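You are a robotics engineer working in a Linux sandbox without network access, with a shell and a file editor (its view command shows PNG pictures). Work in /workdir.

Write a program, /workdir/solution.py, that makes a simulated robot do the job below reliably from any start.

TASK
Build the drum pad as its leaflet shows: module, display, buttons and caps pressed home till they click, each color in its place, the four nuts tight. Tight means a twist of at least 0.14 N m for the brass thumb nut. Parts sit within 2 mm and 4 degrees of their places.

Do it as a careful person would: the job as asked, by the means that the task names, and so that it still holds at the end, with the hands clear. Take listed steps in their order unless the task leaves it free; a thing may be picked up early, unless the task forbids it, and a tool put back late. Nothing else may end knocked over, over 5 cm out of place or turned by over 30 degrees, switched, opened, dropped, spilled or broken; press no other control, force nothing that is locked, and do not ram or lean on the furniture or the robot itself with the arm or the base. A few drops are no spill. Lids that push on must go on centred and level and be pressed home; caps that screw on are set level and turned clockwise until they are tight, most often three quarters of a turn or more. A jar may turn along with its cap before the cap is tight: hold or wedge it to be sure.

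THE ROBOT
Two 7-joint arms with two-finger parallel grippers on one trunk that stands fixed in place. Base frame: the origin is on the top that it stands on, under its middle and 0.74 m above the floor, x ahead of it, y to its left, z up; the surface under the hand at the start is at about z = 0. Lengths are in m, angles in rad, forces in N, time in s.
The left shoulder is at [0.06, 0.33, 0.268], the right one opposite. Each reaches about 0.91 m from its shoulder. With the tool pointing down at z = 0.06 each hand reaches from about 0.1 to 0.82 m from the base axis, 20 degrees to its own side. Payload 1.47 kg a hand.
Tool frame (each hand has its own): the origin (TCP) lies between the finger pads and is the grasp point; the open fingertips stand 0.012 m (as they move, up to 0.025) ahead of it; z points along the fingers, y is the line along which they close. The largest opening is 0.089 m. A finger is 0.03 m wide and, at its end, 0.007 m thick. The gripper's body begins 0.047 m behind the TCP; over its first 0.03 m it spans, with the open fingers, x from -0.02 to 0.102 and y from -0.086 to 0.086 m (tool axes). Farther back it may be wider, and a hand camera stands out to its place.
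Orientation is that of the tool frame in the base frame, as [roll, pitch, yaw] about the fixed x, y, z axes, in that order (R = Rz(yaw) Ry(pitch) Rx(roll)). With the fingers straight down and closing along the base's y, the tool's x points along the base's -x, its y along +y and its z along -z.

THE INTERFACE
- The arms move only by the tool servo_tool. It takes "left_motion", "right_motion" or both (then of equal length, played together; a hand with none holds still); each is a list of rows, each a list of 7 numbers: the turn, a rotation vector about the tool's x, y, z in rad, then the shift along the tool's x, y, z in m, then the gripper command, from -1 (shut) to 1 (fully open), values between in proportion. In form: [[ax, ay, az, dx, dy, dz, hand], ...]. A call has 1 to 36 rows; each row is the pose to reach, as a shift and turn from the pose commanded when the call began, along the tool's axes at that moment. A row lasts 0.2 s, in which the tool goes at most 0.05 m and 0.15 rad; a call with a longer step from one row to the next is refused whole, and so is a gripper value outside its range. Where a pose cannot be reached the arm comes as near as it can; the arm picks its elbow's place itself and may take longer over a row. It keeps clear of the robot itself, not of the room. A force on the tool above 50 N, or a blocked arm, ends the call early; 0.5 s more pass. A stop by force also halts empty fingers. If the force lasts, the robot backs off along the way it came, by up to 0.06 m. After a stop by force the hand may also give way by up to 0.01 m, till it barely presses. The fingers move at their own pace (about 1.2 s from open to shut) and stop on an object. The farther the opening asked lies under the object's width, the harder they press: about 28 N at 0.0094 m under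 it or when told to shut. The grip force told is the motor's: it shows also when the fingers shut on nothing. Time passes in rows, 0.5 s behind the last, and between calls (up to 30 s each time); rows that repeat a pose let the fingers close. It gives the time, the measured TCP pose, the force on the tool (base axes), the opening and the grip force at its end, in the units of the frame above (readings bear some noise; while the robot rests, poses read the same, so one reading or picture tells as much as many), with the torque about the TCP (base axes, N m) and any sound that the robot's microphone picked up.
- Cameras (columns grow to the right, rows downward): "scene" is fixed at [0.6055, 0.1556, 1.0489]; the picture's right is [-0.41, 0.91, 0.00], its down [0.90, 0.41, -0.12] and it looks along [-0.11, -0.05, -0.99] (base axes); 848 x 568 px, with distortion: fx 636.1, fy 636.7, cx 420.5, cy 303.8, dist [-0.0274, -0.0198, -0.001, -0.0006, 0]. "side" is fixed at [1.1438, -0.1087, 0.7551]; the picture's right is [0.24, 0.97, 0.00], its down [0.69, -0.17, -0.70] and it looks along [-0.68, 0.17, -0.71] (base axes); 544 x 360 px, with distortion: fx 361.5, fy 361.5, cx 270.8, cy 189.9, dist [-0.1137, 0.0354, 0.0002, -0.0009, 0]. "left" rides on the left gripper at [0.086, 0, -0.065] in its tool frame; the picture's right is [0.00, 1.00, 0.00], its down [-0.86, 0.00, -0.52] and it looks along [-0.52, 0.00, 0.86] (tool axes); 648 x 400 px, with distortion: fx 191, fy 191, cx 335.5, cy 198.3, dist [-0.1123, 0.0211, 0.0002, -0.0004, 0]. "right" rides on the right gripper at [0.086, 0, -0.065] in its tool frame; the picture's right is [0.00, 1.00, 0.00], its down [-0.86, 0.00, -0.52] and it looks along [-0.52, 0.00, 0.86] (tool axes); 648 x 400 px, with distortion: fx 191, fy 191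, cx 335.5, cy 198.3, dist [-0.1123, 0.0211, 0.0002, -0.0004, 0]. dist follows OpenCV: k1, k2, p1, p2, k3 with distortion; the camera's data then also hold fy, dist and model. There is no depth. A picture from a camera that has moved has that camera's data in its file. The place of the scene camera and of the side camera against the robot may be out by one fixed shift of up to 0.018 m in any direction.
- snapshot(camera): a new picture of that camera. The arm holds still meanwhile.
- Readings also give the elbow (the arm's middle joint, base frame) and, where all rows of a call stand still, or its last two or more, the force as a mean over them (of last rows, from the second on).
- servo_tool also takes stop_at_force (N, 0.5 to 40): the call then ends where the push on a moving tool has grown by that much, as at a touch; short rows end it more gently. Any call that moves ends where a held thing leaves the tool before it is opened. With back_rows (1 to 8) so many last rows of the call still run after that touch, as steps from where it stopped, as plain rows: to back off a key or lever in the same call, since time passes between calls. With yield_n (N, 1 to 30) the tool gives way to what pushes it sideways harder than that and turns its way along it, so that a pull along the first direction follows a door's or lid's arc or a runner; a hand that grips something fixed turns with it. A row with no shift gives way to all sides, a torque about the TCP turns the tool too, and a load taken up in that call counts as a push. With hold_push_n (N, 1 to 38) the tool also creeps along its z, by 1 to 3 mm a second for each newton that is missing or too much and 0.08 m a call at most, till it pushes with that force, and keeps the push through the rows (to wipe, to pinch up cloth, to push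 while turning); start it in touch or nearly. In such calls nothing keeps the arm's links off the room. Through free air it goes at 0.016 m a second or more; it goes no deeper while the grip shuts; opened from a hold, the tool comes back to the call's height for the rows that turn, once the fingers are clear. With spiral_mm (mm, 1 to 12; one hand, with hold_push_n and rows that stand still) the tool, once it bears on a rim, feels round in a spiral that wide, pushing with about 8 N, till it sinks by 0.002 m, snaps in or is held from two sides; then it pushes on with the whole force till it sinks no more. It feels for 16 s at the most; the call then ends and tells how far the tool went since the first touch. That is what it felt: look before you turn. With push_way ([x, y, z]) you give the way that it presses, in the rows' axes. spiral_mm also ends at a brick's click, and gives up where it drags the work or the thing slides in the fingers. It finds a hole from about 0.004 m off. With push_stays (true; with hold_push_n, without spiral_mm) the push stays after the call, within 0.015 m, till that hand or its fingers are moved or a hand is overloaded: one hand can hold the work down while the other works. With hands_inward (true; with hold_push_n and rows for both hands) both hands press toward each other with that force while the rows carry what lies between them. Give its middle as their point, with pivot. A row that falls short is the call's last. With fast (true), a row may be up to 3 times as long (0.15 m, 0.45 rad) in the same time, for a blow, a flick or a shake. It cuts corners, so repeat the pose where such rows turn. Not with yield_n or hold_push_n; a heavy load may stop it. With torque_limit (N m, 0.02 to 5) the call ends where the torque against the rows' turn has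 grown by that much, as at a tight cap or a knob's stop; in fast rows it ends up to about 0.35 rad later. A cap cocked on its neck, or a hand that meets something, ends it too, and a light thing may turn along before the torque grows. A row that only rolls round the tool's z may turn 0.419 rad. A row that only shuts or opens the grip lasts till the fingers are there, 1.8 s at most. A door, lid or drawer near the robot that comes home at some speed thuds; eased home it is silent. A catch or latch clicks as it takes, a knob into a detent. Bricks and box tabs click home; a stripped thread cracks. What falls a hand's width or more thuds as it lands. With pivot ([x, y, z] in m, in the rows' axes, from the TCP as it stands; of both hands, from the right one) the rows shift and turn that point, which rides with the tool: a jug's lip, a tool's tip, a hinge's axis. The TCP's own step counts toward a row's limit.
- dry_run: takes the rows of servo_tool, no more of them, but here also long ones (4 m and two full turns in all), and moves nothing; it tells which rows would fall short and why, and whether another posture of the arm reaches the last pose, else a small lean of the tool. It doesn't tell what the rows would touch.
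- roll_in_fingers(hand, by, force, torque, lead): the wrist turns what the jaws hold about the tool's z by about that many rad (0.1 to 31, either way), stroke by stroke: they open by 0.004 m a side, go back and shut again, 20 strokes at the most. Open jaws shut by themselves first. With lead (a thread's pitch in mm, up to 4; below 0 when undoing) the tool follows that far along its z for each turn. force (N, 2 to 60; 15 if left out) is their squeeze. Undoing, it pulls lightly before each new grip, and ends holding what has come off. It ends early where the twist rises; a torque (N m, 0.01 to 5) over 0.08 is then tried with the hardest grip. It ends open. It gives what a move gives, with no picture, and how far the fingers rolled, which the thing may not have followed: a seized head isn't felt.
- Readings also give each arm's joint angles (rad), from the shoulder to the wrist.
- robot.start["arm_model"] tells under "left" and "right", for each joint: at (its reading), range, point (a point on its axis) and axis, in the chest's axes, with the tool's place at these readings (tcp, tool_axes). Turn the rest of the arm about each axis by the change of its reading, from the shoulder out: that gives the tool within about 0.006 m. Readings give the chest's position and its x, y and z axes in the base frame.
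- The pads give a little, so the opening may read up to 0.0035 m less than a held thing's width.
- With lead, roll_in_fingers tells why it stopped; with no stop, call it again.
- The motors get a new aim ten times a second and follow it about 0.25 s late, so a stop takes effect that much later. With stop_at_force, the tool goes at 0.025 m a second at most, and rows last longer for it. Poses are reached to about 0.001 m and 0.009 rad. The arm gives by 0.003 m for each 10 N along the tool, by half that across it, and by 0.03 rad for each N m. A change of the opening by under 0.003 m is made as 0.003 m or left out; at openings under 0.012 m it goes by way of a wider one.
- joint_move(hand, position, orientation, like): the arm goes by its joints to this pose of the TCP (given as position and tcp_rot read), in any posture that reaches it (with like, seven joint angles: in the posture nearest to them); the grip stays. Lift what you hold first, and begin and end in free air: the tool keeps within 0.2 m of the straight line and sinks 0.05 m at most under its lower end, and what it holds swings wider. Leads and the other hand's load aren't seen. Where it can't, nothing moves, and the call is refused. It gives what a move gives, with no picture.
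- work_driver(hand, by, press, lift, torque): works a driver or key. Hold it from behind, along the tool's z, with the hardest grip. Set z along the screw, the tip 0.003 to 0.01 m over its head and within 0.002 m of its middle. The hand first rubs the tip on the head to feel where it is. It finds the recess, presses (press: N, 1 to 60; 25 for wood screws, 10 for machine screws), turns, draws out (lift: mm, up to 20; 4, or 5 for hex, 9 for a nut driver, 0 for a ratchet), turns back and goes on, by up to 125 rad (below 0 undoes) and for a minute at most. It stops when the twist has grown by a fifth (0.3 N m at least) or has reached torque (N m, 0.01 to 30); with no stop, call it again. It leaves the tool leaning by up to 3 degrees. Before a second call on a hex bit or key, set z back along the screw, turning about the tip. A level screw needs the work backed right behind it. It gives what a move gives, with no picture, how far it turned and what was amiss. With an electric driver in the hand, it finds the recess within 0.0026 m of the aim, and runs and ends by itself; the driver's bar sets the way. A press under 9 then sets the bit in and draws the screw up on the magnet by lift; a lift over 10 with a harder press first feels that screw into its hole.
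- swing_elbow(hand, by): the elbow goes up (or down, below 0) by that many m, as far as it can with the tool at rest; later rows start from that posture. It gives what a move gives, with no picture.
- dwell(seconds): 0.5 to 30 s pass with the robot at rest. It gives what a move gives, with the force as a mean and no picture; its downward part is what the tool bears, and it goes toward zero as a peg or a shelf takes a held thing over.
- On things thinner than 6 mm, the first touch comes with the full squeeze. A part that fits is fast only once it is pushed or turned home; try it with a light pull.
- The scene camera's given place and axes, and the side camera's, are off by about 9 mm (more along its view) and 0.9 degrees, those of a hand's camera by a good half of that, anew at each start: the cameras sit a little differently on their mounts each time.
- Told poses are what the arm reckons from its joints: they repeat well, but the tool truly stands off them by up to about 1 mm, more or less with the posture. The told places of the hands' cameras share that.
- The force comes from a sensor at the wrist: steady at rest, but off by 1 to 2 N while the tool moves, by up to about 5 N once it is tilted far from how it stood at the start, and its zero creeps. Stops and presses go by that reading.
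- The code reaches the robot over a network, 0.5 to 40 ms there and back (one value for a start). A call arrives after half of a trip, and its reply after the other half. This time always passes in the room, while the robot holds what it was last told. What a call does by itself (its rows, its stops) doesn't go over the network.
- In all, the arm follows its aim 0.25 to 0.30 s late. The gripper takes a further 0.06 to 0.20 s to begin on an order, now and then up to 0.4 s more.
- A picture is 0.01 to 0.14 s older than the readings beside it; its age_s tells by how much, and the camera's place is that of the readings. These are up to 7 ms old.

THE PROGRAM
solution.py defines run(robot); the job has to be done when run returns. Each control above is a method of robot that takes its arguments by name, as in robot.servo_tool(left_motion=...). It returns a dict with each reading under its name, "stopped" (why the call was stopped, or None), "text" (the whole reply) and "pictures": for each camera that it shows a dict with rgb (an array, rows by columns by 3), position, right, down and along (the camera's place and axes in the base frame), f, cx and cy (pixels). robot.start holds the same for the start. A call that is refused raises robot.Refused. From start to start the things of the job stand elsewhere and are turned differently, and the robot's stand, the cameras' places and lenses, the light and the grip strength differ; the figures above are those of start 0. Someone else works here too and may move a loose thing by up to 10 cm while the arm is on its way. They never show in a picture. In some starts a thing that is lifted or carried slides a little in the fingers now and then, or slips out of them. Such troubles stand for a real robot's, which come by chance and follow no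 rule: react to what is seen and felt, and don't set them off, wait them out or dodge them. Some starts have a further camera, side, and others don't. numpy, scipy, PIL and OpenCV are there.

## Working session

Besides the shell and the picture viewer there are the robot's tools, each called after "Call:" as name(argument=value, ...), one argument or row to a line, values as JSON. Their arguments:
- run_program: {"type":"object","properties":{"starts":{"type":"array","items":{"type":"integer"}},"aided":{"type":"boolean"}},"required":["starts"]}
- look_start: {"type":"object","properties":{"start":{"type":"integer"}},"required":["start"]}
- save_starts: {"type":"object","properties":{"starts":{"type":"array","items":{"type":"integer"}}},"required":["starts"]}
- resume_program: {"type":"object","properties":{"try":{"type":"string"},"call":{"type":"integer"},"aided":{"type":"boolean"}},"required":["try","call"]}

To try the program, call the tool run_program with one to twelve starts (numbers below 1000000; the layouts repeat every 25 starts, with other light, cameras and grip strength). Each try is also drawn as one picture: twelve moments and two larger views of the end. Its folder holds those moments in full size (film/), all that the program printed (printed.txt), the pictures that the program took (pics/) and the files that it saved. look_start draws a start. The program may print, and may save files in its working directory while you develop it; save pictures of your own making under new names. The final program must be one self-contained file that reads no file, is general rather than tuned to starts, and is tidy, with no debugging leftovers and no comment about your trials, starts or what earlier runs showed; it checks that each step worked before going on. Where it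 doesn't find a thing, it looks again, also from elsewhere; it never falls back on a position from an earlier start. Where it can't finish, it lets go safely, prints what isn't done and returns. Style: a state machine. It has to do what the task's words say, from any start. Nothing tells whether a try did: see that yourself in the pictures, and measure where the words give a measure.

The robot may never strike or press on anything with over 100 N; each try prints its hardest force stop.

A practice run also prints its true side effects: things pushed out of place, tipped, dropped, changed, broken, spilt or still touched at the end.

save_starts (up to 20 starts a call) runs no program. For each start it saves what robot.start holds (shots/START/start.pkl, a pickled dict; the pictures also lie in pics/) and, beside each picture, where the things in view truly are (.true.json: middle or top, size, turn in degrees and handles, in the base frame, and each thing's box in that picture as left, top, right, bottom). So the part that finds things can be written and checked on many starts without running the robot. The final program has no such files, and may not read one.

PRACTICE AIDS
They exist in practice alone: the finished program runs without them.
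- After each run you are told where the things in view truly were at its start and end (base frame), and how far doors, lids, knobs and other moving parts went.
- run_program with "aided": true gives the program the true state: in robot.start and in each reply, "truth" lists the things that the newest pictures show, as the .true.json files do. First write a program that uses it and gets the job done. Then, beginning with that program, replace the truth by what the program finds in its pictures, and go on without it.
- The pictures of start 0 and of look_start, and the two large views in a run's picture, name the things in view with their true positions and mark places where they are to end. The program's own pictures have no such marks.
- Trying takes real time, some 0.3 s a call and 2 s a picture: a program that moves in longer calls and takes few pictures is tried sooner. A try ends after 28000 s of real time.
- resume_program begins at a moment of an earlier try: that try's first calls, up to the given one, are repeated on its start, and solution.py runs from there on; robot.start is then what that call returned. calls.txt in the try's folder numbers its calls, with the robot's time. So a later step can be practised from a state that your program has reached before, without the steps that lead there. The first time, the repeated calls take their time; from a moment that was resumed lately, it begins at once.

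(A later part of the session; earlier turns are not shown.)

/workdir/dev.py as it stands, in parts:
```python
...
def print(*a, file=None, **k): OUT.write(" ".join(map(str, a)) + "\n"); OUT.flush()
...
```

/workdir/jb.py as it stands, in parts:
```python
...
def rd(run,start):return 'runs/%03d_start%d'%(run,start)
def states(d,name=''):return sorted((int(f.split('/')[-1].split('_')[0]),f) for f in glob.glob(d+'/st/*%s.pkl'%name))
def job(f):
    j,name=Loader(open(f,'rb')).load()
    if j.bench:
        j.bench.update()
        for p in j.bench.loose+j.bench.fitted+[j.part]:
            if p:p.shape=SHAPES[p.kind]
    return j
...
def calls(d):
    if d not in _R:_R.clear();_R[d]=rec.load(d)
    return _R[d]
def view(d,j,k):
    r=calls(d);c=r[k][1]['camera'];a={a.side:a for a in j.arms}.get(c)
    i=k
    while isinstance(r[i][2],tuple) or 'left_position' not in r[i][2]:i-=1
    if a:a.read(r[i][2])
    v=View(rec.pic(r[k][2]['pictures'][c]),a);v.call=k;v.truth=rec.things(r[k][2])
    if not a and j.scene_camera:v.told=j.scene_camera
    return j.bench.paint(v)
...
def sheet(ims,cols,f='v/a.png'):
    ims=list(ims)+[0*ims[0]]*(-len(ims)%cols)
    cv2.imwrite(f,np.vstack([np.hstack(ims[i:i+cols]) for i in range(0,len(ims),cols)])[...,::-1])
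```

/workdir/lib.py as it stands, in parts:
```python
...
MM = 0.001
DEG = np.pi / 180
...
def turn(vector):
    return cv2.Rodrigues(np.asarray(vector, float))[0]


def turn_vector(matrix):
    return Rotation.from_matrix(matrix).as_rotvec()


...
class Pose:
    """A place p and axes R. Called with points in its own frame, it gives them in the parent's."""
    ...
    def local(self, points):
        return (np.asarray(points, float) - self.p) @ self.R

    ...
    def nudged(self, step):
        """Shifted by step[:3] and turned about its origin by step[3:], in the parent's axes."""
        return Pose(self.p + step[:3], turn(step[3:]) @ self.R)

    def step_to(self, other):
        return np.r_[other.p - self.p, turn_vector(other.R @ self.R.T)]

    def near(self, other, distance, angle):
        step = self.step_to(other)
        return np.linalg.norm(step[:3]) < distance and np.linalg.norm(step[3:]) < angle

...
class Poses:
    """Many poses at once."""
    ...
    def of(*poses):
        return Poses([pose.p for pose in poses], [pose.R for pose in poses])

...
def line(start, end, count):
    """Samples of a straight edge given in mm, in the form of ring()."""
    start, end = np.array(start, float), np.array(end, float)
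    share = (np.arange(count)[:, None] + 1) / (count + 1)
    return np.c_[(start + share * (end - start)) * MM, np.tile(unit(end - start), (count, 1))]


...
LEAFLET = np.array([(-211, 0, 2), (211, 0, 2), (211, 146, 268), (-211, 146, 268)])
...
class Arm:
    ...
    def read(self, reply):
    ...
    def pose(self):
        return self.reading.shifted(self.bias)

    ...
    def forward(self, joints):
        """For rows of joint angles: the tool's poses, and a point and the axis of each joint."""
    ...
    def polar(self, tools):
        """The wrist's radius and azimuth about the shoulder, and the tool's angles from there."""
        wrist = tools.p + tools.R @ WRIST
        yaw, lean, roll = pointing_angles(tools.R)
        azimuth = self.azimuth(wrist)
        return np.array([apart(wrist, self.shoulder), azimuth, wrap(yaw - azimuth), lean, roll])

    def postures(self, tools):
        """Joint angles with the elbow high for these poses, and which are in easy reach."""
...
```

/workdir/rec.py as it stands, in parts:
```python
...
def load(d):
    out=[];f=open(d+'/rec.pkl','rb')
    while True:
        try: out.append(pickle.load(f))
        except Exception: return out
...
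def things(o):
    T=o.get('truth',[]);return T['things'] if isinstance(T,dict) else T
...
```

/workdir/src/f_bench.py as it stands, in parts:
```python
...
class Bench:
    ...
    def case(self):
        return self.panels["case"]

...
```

```bash
cd /workdir; cat src/f_bench.py; cat > t25.py <<'E'
from jb import *
d=rd(17,36)
j=job(d+'/st/135_inspect.pkl')
print(j.part.pose.p,j.part.score,j.part.pose.tilt/DEG,j.bench.case.local(j.part.pose.p))
ims=[]
for k in (129,131,133,135):
    v=view(d,j,k);ims.append(v.rgb.astype(np.uint8))
sheet(ims,2)
E
OMP_NUM_THREADS=1 python3 t25.py
```

```text
# ------------------------------------------------------------------------------------------------
# What stands on the table
# ------------------------------------------------------------------------------------------------

class Relief:
    """Heights above the table, in cells of 1 mm around the mat. Called with points, it gives them."""

    CORNER = np.array([-0.7, -0.35])

    def __init__(self, mat, heights=None):
        self.mat, self.wider = mat, {}
        self.heights = np.zeros((900, 1400), np.uint16) if heights is None else heights

    def cells(self, points):
        cells = (self.mat.local(points)[..., :2] - self.CORNER) / MM + 0.5
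        return np.clip(cells, 0, np.array(self.heights.shape[::-1]) - 1).astype(np.int32)

    def __call__(self, points):
        cells = self.cells(points)
        return self.heights[cells[..., 1], cells[..., 0]] * (0.1 * MM)

    def with_blocks(self, blocks):
        """With these boxes on it, each given with the pose of its frame."""
        heights = self.heights.copy()
        corners = [pose(box_points(*box, 1)) for pose, box in blocks]
        for points in sorted(corners, key=lambda points: points[:, 2].max()):
            cv2.fillConvexPoly(heights, cv2.convexHull(self.cells(points)),
                               round(points[:, 2].max() / (0.1 * MM)))
        return Relief(self.mat, np.maximum(heights, self.heights))

    def with_parts(self, parts):
        heights = self.heights.copy()
        for part in parts:
            skin = part.skin
            np.maximum.at(heights, tuple(self.cells(skin).T[::-1]),
                          np.maximum(skin[:, 2] / (0.1 * MM), 0).astype(np.uint16))
        return Relief(self.mat, heights)

    def widened(self, by):
        """With everything wider on all sides by so many mm, or narrower."""
        if by not in self.wider:
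            disc = cv2.getStructuringElement(cv2.MORPH_ELLIPSE, (2 * abs(by) + 1,) * 2)
            change = cv2.dilate if by > 0 else cv2.erode
            self.wider[by] = Relief(self.mat, change(self.heights, disc))
        return self.wider[by]


def search_kit(scene):
    """Rough poses of the three panels from the scene camera."""
    def search(name, centre, radius, yaws, cell):
        centre = np.r_[centre[:2], PANELS[name].rest]
        return search_panel(PANELS[name], scene, centre, radius, yaws, cell)

    case = search("case", (0.45, 0), 0.35, np.arange(0, 180, 4) * DEG, 4 * MM)
    if case.R[:2, 1] @ case.p[:2] > 0:
        case = Pose.flat(case.p, case.yaw + np.pi)
    yaws = case.yaw + np.array([-4, 0, 4, 176, 180, 184]) * DEG
    return {"case": case, **{name: search(name, case.p, 0.42, yaws, 3 * MM)
                             for name in ("board", "plate")}}


def align_scene(scene, rough, panels):
    """Corrects the scene camera's place so that it shows the panels where they were measured."""
    case = panels["case"]
    edges = np.vstack([placed(PANELS[name].edges, case.inverse() * panels[name]) for name in panels])
    true, seen = (np.array([poses[name].p @ [1, 1j, 0] for name in panels])
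                  for poses in (panels, rough))
    twist = np.angle(np.vdot(true - true.mean(), seen - seen.mean()))
    shown, _ = fit_edges(edges, Pose.flat(rough["case"].p, case.yaw + twist), [scene],
                         np.array([0.03] * 5 + [0.1]), (8, 6, 4, 3, 2, 1.5, 1.5))
    scene.told = case * shown.inverse() * scene.told


def search_leaflet(scene, case):
    """The pose of the leaflet's foot. It stands behind the case and is whiter than what's around."""
    points = LEAFLET_EDGES[:, :3]
    inward = unit(points.mean(0) - points) * 9 * MM
    u, v = np.meshgrid(np.arange(-0.25, 0.25, 0.006), np.arange(0.12, 0.3, 0.004))
    feet = case.at_height(0)(np.c_[u.ravel(), v.ravel(), np.zeros(u.size)])
    white, best = scene.rgb.min(2), []
    for angle in np.arange(-30, 31, 1.5) * DEG:
        axes = turn(UP * (case.yaw + angle))
        inner, outer = (scene.project(feet[:, None] + (points + k * inward) @ axes.T) for k in (1, -1))
        seen = scene.sample(inner, scene.clear) & scene.sample(outer, scene.clear)
        scores = (np.clip(scene.sample(inner, white) - scene.sample(outer, white), -40, 50) * seen).sum(1)
        best.append((scores.max(), Pose(feet[scores.argmax()], axes)))
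    return fit_edges(LEAFLET_EDGES, max(best, key=lambda b: b[0])[1], [scene], LEVEL, (4, 3, 2))[0]


class Bench:
    """The mat, the leaflet, the panels, the loose parts and the parts that are fitted."""

    def __init__(self, panels, leaflet):
        self.panels, self.leaflet = dict(panels), leaflet
        self.mat = panels["case"].at_height(0)
        self.stands = [(panels[name].at_height(0), box) for name in panels for box in PANELS[name].stand]
        self.loose, self.fitted, self.mounted = [], [], {}
        self.update()

    @property
    def case(self):
        return self.panels["case"]

    def update(self):
        """Brings the ground up to date with the panels."""
        for name, place in self.mounted.items():
            self.panels[name] = self.case * place
        blocks = [(pose, box) for name, pose in self.panels.items() for box in PANELS[name].blocks]
        self.ground = Relief(self.mat).with_blocks(
            [(self.mat, MAT_BLOCK)] + self.stands + blocks + [(self.leaflet, b) for b in LEAFLET_BLOCKS])

    def obstacles(self, but=None):
        fitted = [part.at(self.case * part.pose) for part in self.fitted]
        return self.ground.with_parts([part for part in self.loose if part is not but] + fitted)

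    def locate(self, view, name="case", freedom=LEVEL):
        """Finds a panel again, the case by all that is mounted in it. Gives its pose as seen."""
        places = {name: Pose(), **(self.mounted if name == "case" else {})}
        edges = np.vstack([placed(PANELS[key].edges, place) for key, place in places.items()])
        points = self.panels[name](edges[:, :3])
        rays = points + np.arange(0.007, 0.08, 0.002)[:, None, None] * unit(view.camera.p - points)
        edges = edges[(self.obstacles().widened(2)(rays) < rays[..., 2] + MM).all(0)]
        pose, share = fit_edges(edges, self.panels[name], [view], freedom, (3, 2, 1.5, 1.2))
        if share < 0.6:
            top = "plate" if "plate" in places else name
            near = self.panels[top]
            rough = search_panel(PANELS[top], view, near.p, 0.11,
                                 near.yaw + np.arange(-40, 41, 2) * DEG, 2 * MM)
            again = fit_edges(edges, rough * places[top].inverse(), [view], freedom)
            pose, share = max((pose, share), again, key=lambda fit: fit[1])
        if share < 0.45:
            raise Setback(f"the {name} doesn't show where it was")
        self.panels[name] = Pose.flat(pose.p, pose.yaw).at_height(self.panels[name].p[2])
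        self.update()
        return pose

    def renew(self, found, views, centre, radius, wanted):
        """Replaces the loose parts that the views show by those found, up to the numbers wanted."""
        kept = [part for part in self.loose
                if (apart(part.pose.p, centre) > radius or len(self.showing(views, part.pose.p)) < 2)
                and all(apart(part.pose.p, new.pose.p) > 0.014 for new in found)]
        self.loose, wanted = [], list(wanted)
        for part in sorted(found + kept, key=lambda part: -part.score - 0.1 * (part in found)):
            if (part.kind, part.colour) in wanted:
                wanted.remove((part.kind, part.colour))
                self.loose.append(part)

    def paint(self, view):
        (u0, v0, _), (u1, v1, z) = MAT_BLOCK + np.array([[4, 4, 0], [-4, -4, 0]]) * MM
        if not view.tints:
            paint(view, self.mat(np.mgrid[u0:u1:3 * MM, v0:v1:3 * MM, z:z:1j].reshape(3, -1).T))
        return view

    def showing(self, views, point):
        """Those of the views that show point and what is around it, the sharpest first."""
        around = point + box_points((-0.012, -0.012, 0), (0.012, 0.012, 0.012), 0.012)
        shown = []
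        for view in views:
            ray = point + np.arange(0.012, 0.3, 0.002)[:, None] * unit(view.camera.p - point)
            if view.sees(around).mean() > 0.85 and (self.ground(ray) < ray[:, 2] + 3 * MM).all():
                shown.append(view)
        return sorted(shown, key=lambda view: -sharpness(view, point))[:5]

    def find_parts(self, views, centre, radius, lost=None):
        """The loose parts within radius of centre. One of the colour lost may also lie on a panel."""
        grid = ground_grid(centre, radius + 0.05, 3 * MM, 0)
        grid[..., 2] = self.ground.widened(-4)(grid) + 9 * MM
        found = [part.at(self.case * part.pose) for part in self.fitted]
        for _, colour, point in blobs(views, grid, 3 * MM):
            u, v, _ = self.mat.local(point)
            taken = any(part.colour == colour and np.linalg.norm(part.skin - point, axis=1).min() < 0.009
                        for part in found)
            built_on = self.ground(point) > MAT + MM or any(
                PANELS[name].covers(pose, point, 4 * MM) for name, pose in self.panels.items())
            if (taken or apart(point, centre) > radius + 0.02 or abs(u) > 0.58 or not -0.235 < v < 0.24
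                    or point[2] > 0.075 or (built_on and colour != lost)):
                continue
            shown = self.showing(views, point)
            part = identify(colour, point, self.ground, shown) if len(shown) > 1 else None
            if part and part.score > 0.27:
                found.append(part)
        kept = found[:len(self.fitted)]
        for part in sorted(found[len(kept):], key=lambda part: -part.score):
            if all(np.linalg.norm(part.pose.p - other.pose.p) > 0.016 for other in kept):
                kept.append(part)
        return [part for part in kept[len(self.fitted):] if apart(part.pose.p, centre) < radius]


[ 0.43 -0.15  0.02] 0.7060332861019325 0.3527626848994945 [-0.04  0.05 -0.03]
```

View /workdir/v/a.png

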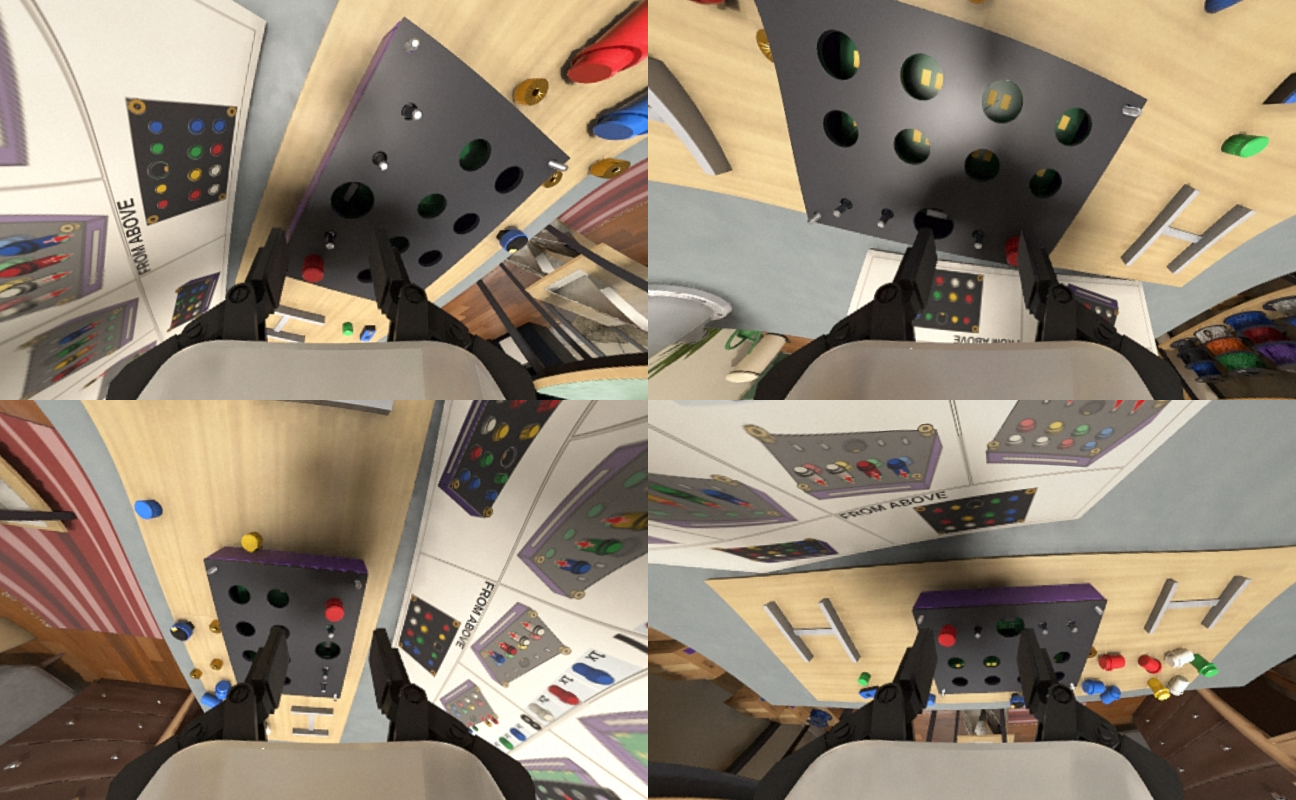

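```bash
cd /workdir; for s in 25 27 29 31 34 35 36 37 38; do echo == $s; grep -n 'lean\|blocked\|short\|left the' runs/017_start$s/out.txt | grep '#' | sed "s/  */ /g; s/'//g" | cut -c1-190 | head -7; done; python3 - <<'E'
import rec
r=rec.load('runs/017_start38')
print(r[96][2]['text'][:1500])
E
```

```text
== 25
336: #237 393.4 r servo n17 [357.8 201.1 113.8] w28.5 F [0.2, 0.1, 0.0] Tz -0.01 {right hand out of reac: row 13 (row 13: the arm would meet the other arm; short by 0.044 m and 0.227 rad)}
344: #241 398.2 r servo n4 [358. 200.8 123.5] w28.5 F [0.2, -0.1, 0.0] Tz 0.01 {right hand out of reac: row 1 (row 1: the arm would meet the other arm; short by 0.034 m and 0.227 rad)}
== 27
343: #241 375.6 r servo n12 [335.4 88.2 116.5] w28.3 F [-2.3, 0.4, -0.7] Tz 0.12 {right hand out of reac: row 8 (row 8: the arm would meet the other arm; short by 0.016 m and 0.087 rad)}
349: #244 378.6 r servo n1 [334.8 88.1 118.3] w28.3 F [-2.2, 0.6, -1.4] Tz 0.1 {right hand out of reac: row 1 (row 1: the arm would meet the other arm; short by 0.007 m and 0.0 rad)}
== 29
== 31
322: #226 345.6 r servo n15 [525.2 86.3 97.8] w28.4 F [-1.5, -1.2, 1.1] Tz 0.28 {the right forearm lean: }
323: #227 346.7 r servo n2 [525.2 86.2 97.8] w28.4 F [-1.5, -1.2, 1.0] Tz 0.27 {the right forearm lean: }
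324: #228 347.7 r servo n1 [525.1 81.1 94. ] w28.4 F [-1.3, -1.1, 1.1] Tz 0.25 {the right forearm lean: }
325: #229 349.2 r swing n0 [525.6 77. 88. ] w28.4 F [-1.5, -1.2, 1.0] Tz 0.28 {hand: right, by: 0.3} {the right forearm lean: }
== 34
373: #266 400.2 r servo n12 [338.7 169.4 115.2] w28.8 F [0.0, 0.2, 0.0] Tz -0.02 {right hand out of reac: row 7 (row 7: the arm would meet the other arm; short by 0.005 m and 0.052 rad)}
381: #270 404.9 r servo n7 [339.6 167.5 123.3] w28.8 F [-0.2, 0.3, -0.1] Tz -0.03 {right hand out of reac: row 1 (row 1: the arm would meet the other arm; short by 0.007 m and 0.175 rad)}
389: #274 410.1 r servo n5 [337.3 167. 132.9] w28.8 F [-0.1, 0.4, 0.0] Tz -0.03 {right hand out of reac: row 1 (row 1: the arm would meet the other arm; short by 0.063 m and 0.209 rad)}
397: #278 414.8 r servo n5 [336.6 167.5 141.9] w28.8 F [-0.1, 0.4, -0.1] Tz -0.04 {right hand out of reac: row 1 (row 1: the arm would meet the other arm; short by 0.024 m and 0.192 rad)}
461: #322 485.6 r servo n17 [222.5 313. 106.1] w28.1 F [-0.3, 0.1, 0.1] Tz 0.01 {right hand out of reac: row 4 (row 4: the arm would meet the other arm; short by 0.027 m and 0.157 rad)}
== 35
288: #201 295.5 r servo n15 [535.7 236.6 124.3] w28.8 F [0.4, -0.5, 0.0] Tz 0.06 {stopped: stopped in row 14: the arm was blocked (forearm on something outside); the commanded po, the right 
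377: #260 398.2 l servo n11 [ 575.1 -283. 106.1] w28.3 F [0.1, 0.4, 0.5] Tz -0.05 {the left forearm leant: }
378: #261 399.3 l servo n2 [ 575. -283.2 106.1] w28.3 F [0.1, 0.3, 0.5] Tz -0.04 {the left forearm leant: }
379: #262 400.4 l servo n1 [ 574.4 -283.9 110.3] w28.3 F [0.2, 0.2, 0.4] Tz -0.03 {stopped: stopped in row 1: the arm was blocked (forearm on something outside); the commanded pose, the left
383: #263 401.5 l servo n2 [ 574.3 -284.2 110.6] w28.3 F [0.3, 0.4, 0.2] Tz -0.05 {the left forearm leant: }
384: #264 402.4 l servo n1 [ 575.1 -282. 115.4] w28.3 F [-0.1, 0.0, 0.5] Tz 0.0 {the left forearm leant: }
386: #265 407.0 l servo n15 [464.3 184.1 91.2] w28.3 F [-0.6, -0.4, -0.4] Tz 0.05 {the left forearm leant: }
== 36
178: #124 187.1 r servo n10 [ 432.9 -147.3 112.8] w0.0 F [-0.1, 0.3, -0.1] Tz 0.0 {stopped: stopped in row 8: the held thing left the tool; the commanded pose is now the measured }
== 37
178: #132 223.8 r servo n11 [173.7 91.8 107.7] w18.3 F [-0.3, 0.7, 0.4] Tz -0.05 {right hand out of reac: "row 7 (row 7: the arm would meet the robots body; short by 0.042 m and 0.244 rad)"}
194: #143 240.3 r servo n10 [288.9 178.9 99.6] w56.4 F [-0.3, 0.8, 0.4] Tz -0.07 {right hand out of reac: row 4 (row 4: the arm would meet the other arm; short by 0.014 m and 0.122 rad)}
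197: #146 243.0 r servo n9 [289.1 179.4 99.9] w56.4 F [-0.3, 1.1, 0.4] Tz -0.1 {right hand out of reac: row 3 (row 3: the arm would meet the other arm; short by 0.04 m and 0.279 rad)}
200: #149 248.8 r servo n6 [289.1 179.4 99.9] w56.4 F [-0.2, 1.0, 0.5] Tz -0.08 {right hand out of reac: row 1 (row 1: the arm would meet the other arm; short by 0.06 m and 0.262 rad)}
203: #152 251.6 r servo n8 [289.1 179.4 99.9] w56.4 F [-0.2, 0.9, 0.5] Tz -0.08 {right hand out of reac: row 1 (row 1: the arm would meet the other arm; short by 0.038 m and 0.279 rad)}
382: #281 481.5 r servo n10 [ 616.7 -340.3 63.4] w56.1 F [-0.2, 0.1, 1.3] Tz -0.02 {the right forearm lean: }
== 38
132: #96 139.8 r servo n17 [527.6 -12.4 99.4] w28.8 F [0.4, 0.2, -0.1] Tz -0.07 {the right forearm lean: }
133: #97 141.3 r servo n2 [528. -13.3 99.6] w28.8 F [0.4, 0.5, -0.1] Tz -0.09 {the right forearm lean: }
134: #98 142.6 r servo n1 [528. -10.6 102.3] w28.8 F [0.3, 0.1, -0.2] Tz -0.06 {stopped: stopped in row 1: the arm was blocked (forearm on something outside); the commanded pos, the right fo
138: #99 143.8 r servo n2 [528.1 -10.6 102.5] w28.8 F [0.4, 0.1, -0.2] Tz -0.06 {the right forearm lean: }
139: #100 144.7 r servo n1 [527.8 -12.3 116.1] w28.8 F [0.2, 0.3, -0.1] Tz -0.06 {the right forearm lean: }
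141: #101 148.1 r servo n12 [572.7 -21.4 108.1] w28.8 F [0.3, 0.3, 0.0] Tz -0.07 {stopped: stopped in row 12: the arm was blocked; the commanded pose is now the measured one, the right forea
146: #103 150.3 r servo n1 [572.3 -21.3 119.4] w28.8 F [0.2, 0.2, -0.5] Tz -0.06 {the right forearm lean: }
clock: 139.8
left_position: [0.3038, 0.4435, 0.3595]
left_tcp_rot: [3.14, -0.005, 0.431]
left_ft_force: [0.3, 0.0, -0.4]
left_ft_torque: [0.01, 0.05, 0.0]
left_gripper_width: 0.0888
left_finger_force: 0.1
left_joint angles: [-0.243, -0.712, -0.124, 2.264, -0.079, 1.58, 0.094]
left_elbow: [-0.0889, 0.3, 0.5241]
right_position: [0.5276, -0.0124, 0.0994]
right_tcp_rot: [-3.098, -1.195, -1.042]
right_ft_force: [0.4, 0.2, -0.1]
right_ft_torque: [-0.06, 0.04, -0.07]
right_gripper_width: 0.0288
right_finger_force: 28.6
right_joint angles: [1.66, 1.187, -1.005, 1.529, -0.223, 1.218, 2.004]
right_elbow: [0.0791, -0.045, 0.352]
right joints allow a turn about the tool's z of: [1.222, -5.411]
the right forearm leant on something, up to 27 N
chest position: [-0.0001, -0.0, 0.268]
chest axes: [[1.0, 0.0, 0.0003], [0.0, 1.0, 0.0001], [-0.0003, -0.0001, 1.0]]
hardest press of base, trunk or arm so far: 36 N
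```

```bash
cd /workdir; cat > t26.py <<'E'
from jb import *
for st in (25,27,31,35,37,34,29):
    d=rd(17,st);last=None;print('==',st)
    for k,f in states(d):
        j=job(f)
        if not j.bench or not j.scene_camera: continue
        c=j.bench.case
        if last is not None and not c.near(last,1.2*MM,0.01): print(k,f.split('_')[-2:],j.step,(last.step_to(c)*[1e3,1e3,1e3,57,57,57])[[0,1,5]])
        last=c
E
OMP_NUM_THREADS=1 python3 t26.py
```

```text
== 25
185 ['start25/st/185', 'inspect.pkl'] the blue cap at (72, 52) [ 0.2  -1.71  0.19]
227 ['start25/st/227', 'inspect.pkl'] the red button at (24, -50) [ 16.11  26.81 -12.63]
270 ['start25/st/270', 'inspect.pkl'] the blue button at (72, -50) [ 3.58  4.39 -3.37]
== 27
232 ['start27/st/232', 'inspect.pkl'] the red button at (24, -50) [ 7.9  13.84 -5.64]
== 31
== 35
63 ['fit', 'panel.pkl'] the plate [-1.19  0.22  0.27]
== 37
== 34
== 29
```

```bash
cd /workdir; ./lg 17 25 171 213 | cut -c1-130; echo; ./lg 17 27 191 219 | cut -c1-130
```

```text
 #171 279.0 l n1 [651.8 20.1 40. ] w18.6 F [-0.3, -0.1, 0.0] Tz 0.0 
STATE #171 279.0 fit_part the green cap at (38, 52) wall 1019
 #172 281.8 l n9 [357.6 -28. 110. ] w18.6 F [-0.3, -0.1, -0.1] Tz 0.01 
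 #173 look left
 in_fingers sc 0.66 askew 0 [-0.2 -0. 0. -0. -0. -0. ]
 fit_edges n300 share 0.67 [ 0.2 -1.71 0. 0. -0. 0.19]
 held [-0.3 -0.01 22.58] [-0. -0. 0.19] 
 board ERR [ -0.22 1.71 -20. ] tilt 0.0/0 yaw 0.48
 plate ERR [-0.22 -0.29 2. ] tilt 0.0/0 yaw -0.52
 #174 283.3 l n1 [357.5 -29.1 109.8] w18.6 F [-0.4, 0.0, -0.1] Tz 0.0 
 #175 284.6 l n2 [357.9 -29.8 102.6] w18.6 F [-0.3, 0.1, -0.2] Tz 0.0 {saf: 5} 
 #176 285.6 l n1 [358.4 -28.9 101.4] w18.6 F [-0.3, 0.1, -0.1] Tz 0.0 
 #177 287.3 l n6 [358.8 -29.3 96.7] w18.6 F [-0.4, 0.0, 0.1] Tz 0.01 {saf: 4} {row 4: F was asked; the commanded p}
 #178 288.6 l n1 [358.7 -29.5 93.3] w18.6 F [-0.6, -0.9, 0.1] Tz 0.0 
 #179 289.6 l n1 [358.7 -29.5 90.3] w18.6 F [-0.3, -0.7, -0.2] Tz 0.0 
 #180 290.6 l n1 [358.8 -29.7 87.1] w18.6 F [-1.3, 0.1, 2.6] Tz 0.0 
 #181 291.6 l n1 [359. -30.1 87. ] w18.6 F [-1.6, 0.7, 7.7] Tz 0.0 
 #182 292.7 l n1 [359. -30.2 86.8] w18.6 F [-4.6, 3.8, 15.9] Tz 0.0 
 #183 293.7 l n1 [358.8 -30.4 85.8] w18.6 F [-5.0, 5.5, 19.8] Tz 0.0 {heard: snap}
 #184 294.7 l n1 [358.3 -30.1 85.8] w18.6 F [-0.4, -0.2, 0.6] Tz 0.02 
 pressed calls 8 over floor 2.0 True
 height -0.0 clicked True xy [0.65 0.51]
 #185 295.9 l n1 [358.3 -30.1 85.8] w25.8 F [-0.3, 0.2, -0.1] Tz 0.0 
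STATE #185 295.9 press the green cap at (38, 52) wall 1073
STATE #185 295.9 inspect the blue cap at (72, 52) wall 1073
 #186 298.6 l n1 [358.4 -30.1 88.9] w25.8 F [-0.2, 0.1, -0.1] Tz -0.01 
 #187 302.0 l n9 [303. 444.3 359.1] w88.5 F [-0.2, 0.0, -0.2] Tz 0.0 
 #188 305.2 r n11 [659.4 -79.3 65.8] w55.5 F [0.4, -0.1, 0.1] Tz -0.01 
 #189 look right
 #190 308.5 r n9 [ 745.1 -142.8 86.3] w55.5 F [-0.2, 0.2, -0.5] Tz -0.01 
 #191 309.8 r swing n0 [ 745.7 -142.8 87.3] w55.5 F [0.2, 0.3, 0.1] Tz -0.02 {hand: right, by: 0.3} 
 #192 look right
 part sc 0.90 lead 0.26 tilt 0 r stage c6.8 pick(l11 r0) put(l12 R0.52) 
STATE #192 309.8 take_part the blue cap at (72, 52) wall 1096
 #193 314.6 r n2 [ 745.5 -142.4 87.1] w26.2 F [0.4, -0.1, -0.1] Tz 0.0 
 #194 318.3 r n10 [ 744.9 -142.9 36.6] w26.2 F [0.3, -0.1, 0.0] Tz -0.01 {saf: 6} 
 #195 319.9 r n1 [ 744.9 -142.8 36.8] w18.6 F [0.2, 0.1, 0.3] Tz -0.01 
STATE #195 319.9 set_down the blue cap at (72, 52) wall 1109
 #196 323.0 r n11 [ 545.9 -141.3 86.9] w18.6 F [0.3, 0.0, 0.0] Tz 0.0 
 #197 325.7 r n9 [ 546.3 -141.4 41.9] w18.6 F [0.1, 0.0, 0.0] Tz 0.01 {saf: 4} 
 #198 327.1 r n3 [ 546.2 -141.1 37.6] w18.6 F [0.1, -0.2, -0.1] Tz 0.0 {saf: 4} 
 #199 328.2 r n1 [ 546.6 -141.4 36.7] w26.2 F [0.2, 0.1, 0.1] Tz 0.0 
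 #200 329.6 r n2 [ 545.9 -141.6 86.7] w26.2 F [0.0, -0.2, 0.0] Tz 0.0 
STATE #200 329.6 inspect the blue cap at (72, 52) wall 1127
 #201 330.8 r n1 [ 545.9 -141.6 88.2] w26.2 F [0.3, 0.0, 0.0] Tz -0.01 
 #202 334.6 r n10 [ 303.6 -444.3 358.1] w88.9 F [0.1, 0.1, 0.1] Tz -0.02 
 #203 337.8 l n11 [ 562.3 -130.6 104.5] w55.5 F [-0.2, -0.1, -0.4] Tz -0.02 
 #204 338.9 l swing n0 [ 562.5 -129.7 104.1] w55.5 F [-0.1, -0.1, -0.2] Tz -0.01 {hand: left, by: 0.3} 
 #205 look left
 #206 341.9 l n9 [ 548.5 -144.2 89.6] w55.5 F [-0.1, 0.2, 0.0] Tz -0.01 
 #207 343.2 l swing n0 [ 549. -144.6 89.4] w55.5 F [0.2, -0.2, -0.1] Tz 0.0 {hand: left, by: 0.3} 
 #208 look left
 part sc 0.91 lead 0.26 tilt 0 l FIT c0.5 pick(l0 r0) put(l0 R0.43) 
STATE #208 343.2 take_part the blue cap at (72, 52) wall 1143
 #209 347.8 l n6 [ 547.8 -145. 89.7] w26.2 F [-0.2, 0.0, 0.0] Tz -0.01 
 #210 349.1 l swing n0 [ 547.8 -144.8 89.7] w26.2 F [0.0, 0.0, 0.0] Tz -0.01 {hand: left, by: 0.3} 
 #211 351.9 l n10 [ 548.2 -144.5 39.2] w26.2 F [-0.2, 0.0, -0.2] Tz -0.01 {saf: 6} 
 #212 353.7 l n1 [ 548.1 -144.6 39.5] w18.2 F [-0.3, 0.1, 0.1] Tz -0.01 
STATE #212 353.7 fit_part the blue cap at (72, 52) wall 1155
 #213 356.3 l n9 [333.8 -4.5 110.6] w18.2 F [0.0, 0.2, -0.2] Tz 0.0 

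 #191 301.1 l n1 [528.3 18.1 39.8] w18.5 F [0.0, 0.0, 0.6] Tz -0.02 
STATE #191 301.1 fit_part the green cap at (38, 52) wall 1094
 #192 303.5 l n8 [355.5 -99.2 110.6] w18.5 F [0.4, 0.2, 0.5] Tz -0.02 
 #193 look left
 in_fingers sc 0.70 askew 0 [ 0.2 -0. -0. -0. -0. -0. ]
 fit_edges n288 share 0.71 [ 0.77 -0.04 0. 0. -0. -0.25]
 held [ 0.21 -0. 22.34] [-0. 0. -0.25] 
 board ERR [ 0.58 -0.71 -20. ] tilt 0.0/0 yaw -0.23
 plate ERR [0.58 0.29 2. ] tilt 0.0/0 yaw -0.23
 #194 304.9 l n1 [355.7 -99.1 110.5] w18.5 F [0.3, 0.1, 0.5] Tz -0.02 
 #195 306.1 l n2 [356.1 -98.6 103.1] w18.5 F [0.0, 0.1, 0.6] Tz 0.0 {saf: 5} 
 #196 307.0 l n1 [357.2 -98.2 102.1] w18.5 F [-0.1, -0.1, 0.3] Tz 0.0 
 #197 308.7 l n7 [357.1 -98.2 95.8] w18.5 F [0.0, 0.1, 0.5] Tz -0.01 {saf: 4} {row 5: F was asked; the commanded p}
 #198 309.6 l n1 [357.2 -98.5 92.8] w18.5 F [0.4, -0.1, 0.1] Tz 0.0 
 #199 310.6 l n1 [357.5 -98.9 89.7] w18.5 F [0.1, 0.1, 0.5] Tz -0.01 
 #200 311.5 l n1 [357.7 -99.2 87.1] w18.5 F [-0.1, 0.4, 3.1] Tz -0.01 
 #201 312.6 l n1 [357.7 -99.2 87. ] w18.5 F [-0.2, 0.8, 7.3] Tz -0.01 
 #202 313.5 l n1 [357.7 -99.3 86.9] w18.5 F [-2.5, 4.3, 15.1] Tz -0.01 
 #203 314.5 l n1 [357.8 -99.4 86.7] w18.5 F [-4.4, 7.2, 20.9] Tz -0.02 
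 #204 315.4 l n1 [357.7 -99.4 84.8] w18.9 F [-4.2, 5.9, 23.5] Tz -0.03 {heard: snap}
 #205 316.3 l n1 [357.6 -99.5 84.9] w18.9 F [-0.8, 2.3, 2.5] Tz -0.01 
 pressed calls 9 over floor 1.1 True
 height -0.9 clicked True xy [-1.21 -1.16]
 #206 317.6 l n1 [ 357.7 -100.3 84.9] w26.8 F [0.1, 0.1, 0.9] Tz -0.01 
STATE #206 317.6 press the green cap at (38, 52) wall 1142
STATE #206 317.6 inspect the blue cap at (72, 52) wall 1142
 #207 320.3 l n1 [ 357.8 -100.1 90.7] w26.8 F [0.3, 0.0, 0.4] Tz -0.02 
 #208 324.0 l n14 [300.7 443.1 359.3] w88.8 F [0.1, -0.2, 0.6] Tz -0.01 
 #209 325.1 l n2 [301.1 442.9 359.2] w88.8 F [0.0, 0.0, 0.7] Tz -0.01 
 #210 326.0 l n1 [303.4 444. 360.2] w88.8 F [0.1, -0.1, 0.6] Tz -0.01 
 #211 328.9 r n10 [ 585.5 -117.3 65.1] w56.0 F [-1.5, 0.5, -0.5] Tz 0.07 
 #212 330.2 r n2 [ 585.5 -117.5 65.4] w56.0 F [-1.5, 0.5, -0.6] Tz 0.06 
 #213 331.2 r n1 [ 588.2 -118.7 66.5] w56.0 F [-1.3, 0.1, -0.9] Tz 0.08 
 #214 look right
 #215 333.9 r n8 [ 675.5 -182.9 90.6] w56.0 F [-0.1, 0.0, 0.1] Tz 0.0 
 #216 look right
 part sc 0.86 lead 0.25 tilt 0 r FIT c6.4 pick(l0 r0) put(l0 R0.38) 
STATE #216 333.9 take_part the blue cap at (72, 52) wall 1166
 #217 340.1 r n2 [ 675.6 -183.3 90.7] w26.0 F [-0.1, 0.1, 0.0] Tz 0.0 
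 #218 343.0 r n11 [ 675.8 -183.6 39.1] w26.0 F [0.2, 0.1, 0.0] Tz 0.01 {saf: 6} 
 #219 344.4 r n1 [ 675.9 -183.6 39.4] w18.9 F [0.1, 0.2, 0.2] Tz 0.01 
STATE #219 344.4 fit_part the blue cap at (72, 52) wall 1178
```

```bash
cd /workdir; cat > t27.py <<'E'
import rec,sys,numpy as np
run=int(sys.argv[1])
for st in sys.argv[2:]:
    r=rec.load('runs/%03d_start%s'%(run,st));last=None;lk=0;print('==',st)
    for k,c in enumerate(r):
        if c[0]!='snapshot':continue
        T=[t for t in rec.things(c[2]) if 'plate' in t['name'] and t['centre'][2]>0.045 and t['centre'][2]<0.053]
        if not T:continue
        x=np.r_[np.array(T[0]['centre'][:2])*1000,T[0]['yaw']]
        if last is not None and np.abs(x-last).max()>1.5:print(lk,k,x-last)
        last=x;lk=k
E
python3 t27.py 17 25 27 31 35 37 34 29 36
```

```text
== 25
143 163 [ 0. -2.  1.]
173 189 [ 16.  26. -13.]
214 231 [ 3.  6. -4.]
== 27
193 214 [ 9. 14. -6.]
== 31
== 35
== 37
== 34
== 29
== 36
```

```bash
cd /workdir; cat > t28.py <<'E'
from jb import *
for st,ks in [(38,[95,96]),(31,[225,226,229]),(35,[200,201,259,260]),(37,[280,281,131,132,143]),(25,[236,237]),(27,[240,241]),(34,[265,266,321,322])]:
    d=rd(17,st);r=calls(d);S=[s for s in states(d) if s[0]<=ks[0]];j=job(S[-1][1])
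    for k in ks:
        while r[k][0]=='snapshot':k-=1
        side=r[k][1].get('hand') or ('left' if 'left_motion' in r[k][1] else 'right')
        a={a.side:a for a in j.arms}[side];a.read(r[k][2])
        q,e=a.postures(Poses.of(a.pose));pol=a.polar(Poses.of(a.pose))[:,0]
        el=np.array(r[k][2][side+'_elbow'])
        _,pts,_=a.forward(q);_,pt2,_=a.forward(a.joints[None])
        edge=j.bench.leaflet(line(LEAFLET[2], LEAFLET[3], 40)[:, :3])
        def gap(p):
            seg=p[4]+np.linspace(0,1,20)[:,None]*(p[5]-p[4]);seg=np.r_[seg,p[3]+np.linspace(0,1,20)[:,None]*(p[5]-p[3])]
            return np.linalg.norm(seg[:,None]-edge,axis=2).min()*1000
        print(st,k,side[0],'pol',pol,'q',a.joints,'canon',q[0],'gap %.0f %.0f'%(gap(pt2[0]),gap(pts[0])),'elb z %.2f %.2f'%(el[2],pts[0,3,2]),'wrist',pt2[0,5])
print(a.pivots,a.hinges,a.zero)
E
OMP_NUM_THREADS=1 python3 t28.py
```

```text
38 95 r pol [ 0.62  0.74  1.48 -0.27  0.  ] q [ 0.51  0.74  0.26  1.56 -0.55  0.95 -1.17] canon [ 0.71  0.72  0.    1.57 -0.34  0.9  -1.29] gap 189 180 elb z 0.45 0.45 wrist [0.48 0.02 0.29]
38 96 r pol [ 0.62  0.98 -2.03  1.2   0.04] q [ 1.66  1.19 -1.    1.53 -0.22  1.22  2.  ] canon [ 0.98  0.86  0.    1.46 -1.03  1.59  2.42] gap 28 115 elb z 0.35 0.42 wrist [0.35 0.13 0.22]
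31 225 r pol [ 0.65  0.76  0.94 -0.27  0.  ] q [ 0.58  0.84  0.24  1.36 -0.43  1.16 -0.73] canon [ 0.75  0.82  0.    1.37 -0.24  1.12 -0.83] gap 186 177 elb z 0.42 0.43 wrist [0.49 0.05 0.29]
31 226 r pol [ 0.67  1.08 -1.97  1.2   0.02] q [ 1.48  1.21 -0.74  1.14 -0.44  1.4   2.05] canon [ 1.09  1.08  0.    1.09 -1.05  1.66  2.27] gap 31 80 elb z 0.34 0.36 wrist [0.33 0.21 0.22]
31 229 r pol [ 0.67  1.08 -1.93  1.21 -0.03] q [ 1.22  1.1  -0.26  1.12 -0.85  1.55  2.22] canon [ 1.08  1.09  0.    1.11 -1.05  1.66  2.28] gap 63 78 elb z 0.36 0.36 wrist [0.34 0.2  0.22]
35 200 r pol [ 0.67  0.83  1.81 -0.14 -0.26] q [ 0.68  0.98  0.23  1.22 -0.38  0.69 -1.63] canon [ 0.82  0.96  0.    1.23 -0.1   0.66 -1.77] gap 163 152 elb z 0.39 0.39 wrist [0.47 0.1  0.26]
35 201 r pol [ 0.59  1.13 -1.04  1.13  0.04] q [ 1.76  1.17 -1.09  1.6  -0.44  0.21  1.7 ] canon [ 1.04  0.79  0.    1.5  -1.63  0.8   2.18] gap 36 127 elb z 0.36 0.44 wrist [0.33 0.13 0.24]
35 259 l pol [ 0.7  -0.43 -0.12 -0.14 -0.  ] q [ 0.36  1.06  0.12  0.95 -0.13  1.27 -0.06] canon [ 0.43  1.05  0.    0.97 -0.02  1.27 -0.11] gap 184 178 elb z 0.37 0.37 wrist [0.63 0.07 0.29]
35 260 l pol [ 0.66 -1.13  1.09  1.23 -0.04] q [ 1.54  1.33 -0.98  1.17 -0.57  0.44  1.84] canon [ 1.05  1.08  0.    1.1  -1.62  0.89  2.11] gap 19 90 elb z 0.31 0.36 wrist [ 0.35 -0.19  0.21]
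37 280 r pol [ 0.38  0.67 -0.14  0.    0.  ] q [ 0.24 -0.07  0.43  2.56  0.05  0.64  0.1 ] canon [ 0.67 -0.07  0.    2.56  0.    0.64  0.14] gap 165 165 elb z 0.56 0.56 wrist [ 0.29 -0.14  0.34]
37 281 r pol [ 0.49 -0.34  1.39  0.79 -0.01] q [-1.02  0.69  0.87  2.1   0.63  0.45 -1.93] canon [-0.23  0.48  0.    2.03  1.22  0.8  -2.26] gap 54 95 elb z 0.47 0.50 wrist [ 0.48 -0.44  0.26]
37 131 r pol [ 0.4   0.94 -1.26 -0.14  0.  ] q [0.48 0.16 0.49 2.51 0.12 0.53 1.19] canon [0.98 0.14 0.   2.5  0.26 0.55 1.08] gap 160 159 elb z 0.55 0.55 wrist [ 0.25 -0.07  0.29]
37 132 r pol [ 0.35  1.72 -1.32  0.8   0.01] q [ 0.59  0.05  0.97  2.53 -1.39  0.77  2.31] canon [ 1.55  0.03  0.    2.53 -1.37  0.73  2.3 ] gap 177 178 elb z 0.56 0.56 wrist [ 0.07 -0.02  0.32]
37 143 r pol [ 0.49  1.52 -1.42  0.96  0.  ] q [ 1.09  0.47  0.38  2.04 -1.45  1.09  2.36] canon [ 1.43  0.44  0.    2.05 -1.33  0.95  2.34] gap 215 220 elb z 0.51 0.51 wrist [0.12 0.11 0.29]
25 236 r pol [ 0.61  1.18  0.9  -0.26 -0.  ] q [ 1.06  0.71  0.13  1.58 -0.34  1.04 -0.71] canon [ 1.16  0.7   0.    1.59 -0.25  1.03 -0.77] gap 189 186 elb z 0.46 0.46 wrist [0.28 0.16 0.29]
25 237 r pol [ 0.65  1.39 -1.94  0.99 -0.  ] q [ 1.22  0.89  0.26  1.27 -1.06  1.61  2.3 ] canon [ 1.38  0.87  0.    1.29 -0.9   1.51  2.25] gap 155 156 elb z 0.41 0.42 wrist [0.18 0.25 0.29]
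27 240 r pol [ 0.52  0.91 -0.22 -0.14 -0.  ] q [ 0.42  0.47  0.52  2.04 -0.27  0.84  0.41] canon [0.91 0.41 0.   2.05 0.04 0.82 0.2 ] gap 219 219 elb z 0.51 0.52 wrist [0.34 0.01 0.3 ]
27 241 r pol [ 0.53  1.38 -1.92  0.97 -0.01] q [ 1.24  0.5   0.13  1.89 -0.98  1.38  2.43] canon [ 1.35  0.49  0.    1.9  -0.93  1.34  2.41] gap 209 208 elb z 0.50 0.50 wrist [0.16 0.13 0.3 ]
34 265 r pol [ 0.59  1.1  -0.42 -0.13 -0.26] q [ 1.22  0.64 -0.16  1.68 -0.11  1.05  0.45] canon [ 1.08  0.64  0.    1.68 -0.22  1.06  0.52] gap 196 201 elb z 0.47 0.47 wrist [0.3  0.13 0.3 ]
34 266 r pol [ 0.61  1.36 -1.81  0.79 -0.09] q [ 1.77  0.74 -0.58  1.58 -0.41  1.18  1.97] canon [ 1.33  0.66  0.    1.55 -0.76  1.34  2.17] gap 160 185 elb z 0.45 0.47 wrist [0.18 0.2  0.31]
34 321 r pol [ 0.7   1.29  2.48 -0.14  0.  ] q [ 1.25  1.1   0.06  0.92 -0.17  1.01 -2.42] canon [ 1.28  1.1   0.    0.93 -0.1   1.01 -2.44] gap 124 122 elb z 0.35 0.35 wrist [0.24 0.27 0.27]
34 322 r pol [ 0.66  1.31  2.08  0.02 -0.01] q [ 1.29  0.8   0.04  1.22 -0.01  1.13 -2.07] canon [ 1.32  0.8   0.    1.22  0.03  1.12 -2.09] gap 174 173 elb z 0.43 0.43 wrist [0.21 0.24 0.35]
[[ 0.06 -0.33  0.27]
 [ 0.06 -0.33  0.27]
 [ 0.01 -0.37  0.55]
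 [ 0.05 -0.34  0.57]
 [ 0.32 -0.12  0.6 ]
 [ 0.32 -0.12  0.6 ]
 [ 0.38 -0.08  0.51]] [[ 0.    0.    1.  ]
 [-0.67  0.74  0.  ]
 [-0.16 -0.15  0.98]
 [-0.63  0.78  0.01]
 [ 0.77  0.62 -0.11]
 [-0.63  0.78  0.  ]
 [-0.    0.   -1.  ]] [ 0.74 -0.22 -0.06  1.91 -0.01  1.46 -2.46]
```

```bash
cd /workdir; cat > t29.py <<'E'
from jb import *
def sim(a,q,poses,W):
    q=q.copy()
    for P0,P1 in zip(poses,poses[1:]):
        st=P0.step_to(P1)
        for s in (0.33,0.67,1,1):
            P=P0.nudged(st*s)
            r,pts,ax=a.forward(q[None]);e=np.r_[P.p-r.p[0],turn_vector(P.R@r.R[0].T)]
            J=np.c_[np.cross(ax[0],r.p[0]-pts[0]),ax[0]].T
            q+=W*(J.T@np.linalg.solve(J*W@J.T+1e-5*np.eye(6),e))
    return q
for st in (38,31,35):
    d=rd(17,st);r=calls(d);j=job(states(d)[1][1]);last={}
    for k,c in enumerate(r):
        if c[0]=='snapshot' or isinstance(c[2],tuple):continue
        for a in j.arms:
            rows=c[1].get(a.side+'_motion')
            if rows and len(rows)>8 and c[1].get('fast') and not c[2]['stopped']:
                a.read(prev);q0=a.joints;P0=a.reading
                poses=[P0]+[P0*Pose(x[3:6],turn(np.array(x[:3]))) for x in rows]
                a.read(c[2])
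                if abs(a.joints[2]-q0[2])>0.35:
                    print(st,k,'q0',q0,'q1',a.joints,'q3 pred',np.array([sim(a,q0,poses,np.array(W,float))[2] for W in ([1]*7,[1,1,1,1,.3,.3,.3],[1,1,1,1,3,3,3])]))
        prev=c[2]
E
OMP_NUM_THREADS=1 python3 t29.py | head -60
```

```text
38 1 q0 [ 1.19 -0.63 -0.9   2.25 -0.49  1.34 -2.62] q1 [ 0.02 -0.74 -0.29  2.25 -0.19  1.61  0.24] q3 pred [-0.28  0.25 -0.53]
38 62 q0 [ 0.72  0.91  0.35  1.13 -0.29  1.15 -0.51] q1 [-0.24 -0.7  -0.11  2.25 -0.08  1.59  0.11] q3 pred [-0.12  0.02 -0.19]
38 96 q0 [ 0.51  0.74  0.26  1.56 -0.55  0.95 -1.17] q1 [ 1.66  1.19 -1.    1.53 -0.22  1.22  2.  ] q3 pred [-0.97 -1.39 -0.17]
31 1 q0 [ 1.41 -0.53 -0.88  2.23 -0.41  1.29 -2.42] q1 [ 0.13 -0.77 -0.35  2.25 -0.24  1.62  0.3 ] q3 pred [-0.35  0.16 -0.57]
31 21 q0 [-0.13 -0.17  0.63  2.48  0.13  0.8   1.22] q1 [ 0.02 -0.14  0.27  2.48  0.06  0.79 -1.37] q3 pred [ 0.3  -0.1   0.44]
31 59 q0 [ 0.63  0.6   0.23  1.64 -0.16  0.93 -0.65] q1 [-0.14 -0.73 -0.19  2.27 -0.13  1.58  0.15] q3 pred [-0.19 -0.07 -0.25]
31 106 q0 [ 0.63  0.   -0.25  2.49 -0.01  0.64  0.65] q1 [ 0.74  0.86 -0.61  1.59 -0.41  0.94  1.96] q3 pred [-0.6  -0.84 -0.43]
31 109 q0 [ 0.47  0.78 -0.25  1.55 -0.71  1.06  2.13] q1 [-0.57  0.68  0.45  1.67 -0.36  0.67 -0.  ] q3 pred [ 0.45  0.92 -0.01]
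31 115 q0 [-0.21  0.83  0.15  1.42 -0.47  0.91  0.15] q1 [-1.57  1.46  1.25  1.69 -0.11  0.88 -1.72] q3 pred [1.25 1.49 0.62]
31 218 q0 [ 0.5   0.68  0.3   1.48 -0.22  1.03  2.12] q1 [ 0.29  0.9   0.72  1.29 -0.75  1.39 -0.59] q3 pred [0.72 0.97 0.49]
31 226 q0 [ 0.58  0.84  0.24  1.36 -0.43  1.16 -0.73] q1 [ 1.48  1.21 -0.74  1.14 -0.44  1.4   2.05] q3 pred [-0.75 -1.28 -0.11]
35 2 q0 [ 1.45 -0.81 -0.77  2.11 -0.54  1.67 -2.34] q1 [ 0.18 -0.78 -0.37  2.25 -0.26  1.63  0.33] q3 pred [-0.38  0.15 -0.6 ]
35 57 q0 [-0.12 -0.72 -0.2   2.26 -0.13  1.59  0.16] q1 [0.41 0.55 0.21 1.65 0.06 1.19 0.57] q3 pred [0.2  0.12 0.23]
35 78 q0 [0.4  0.56 0.21 1.67 0.05 1.15 0.57] q1 [ 0.47  0.5  -0.28  1.76  0.17  0.91  2.13] q3 pred [-0.28 -0.64 -0.08]
35 122 q0 [-0.15  0.62  0.13  1.74 -0.11  0.78 -0.49] q1 [ 0.18  0.18  0.48  2.22 -0.12  0.77 -0.57] q3 pred [0.49 0.5  0.48]
35 156 q0 [ 0.37  0.36  0.42  2.04 -0.21  0.77 -0.4 ] q1 [ 0.25  0.48  0.06  1.77 -0.03  0.89  0.53] q3 pred [ 0.06 -0.1   0.14]
35 250 q0 [ 0.61  0.53  0.02  1.73 -0.02  0.87  2.21] q1 [ 0.12 -0.75 -0.35  2.25 -0.23  1.61  0.28] q3 pred [-0.34 -0.32 -0.36]
35 260 q0 [ 0.36  1.06  0.12  0.95 -0.13  1.27 -0.06] q1 [ 1.54  1.33 -0.98  1.17 -0.57  0.44  1.84] q3 pred [-0.95 -1.28 -0.18]
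35 265 q0 [ 1.54  1.31 -0.98  1.18 -0.57  0.45  1.83] q1 [-0.49  0.6   0.4   2.02  0.81  1.38 -2.54] q3 pred [ 0.41  1.45 -0.48]
35 274 q0 [ 0.12 -0.76 -0.34  2.25 -0.23  1.62  0.29] q1 [ 0.83  0.71  0.07  1.4  -0.05  1.04  1.58] q3 pred [ 0.08 -0.03  0.14]
```

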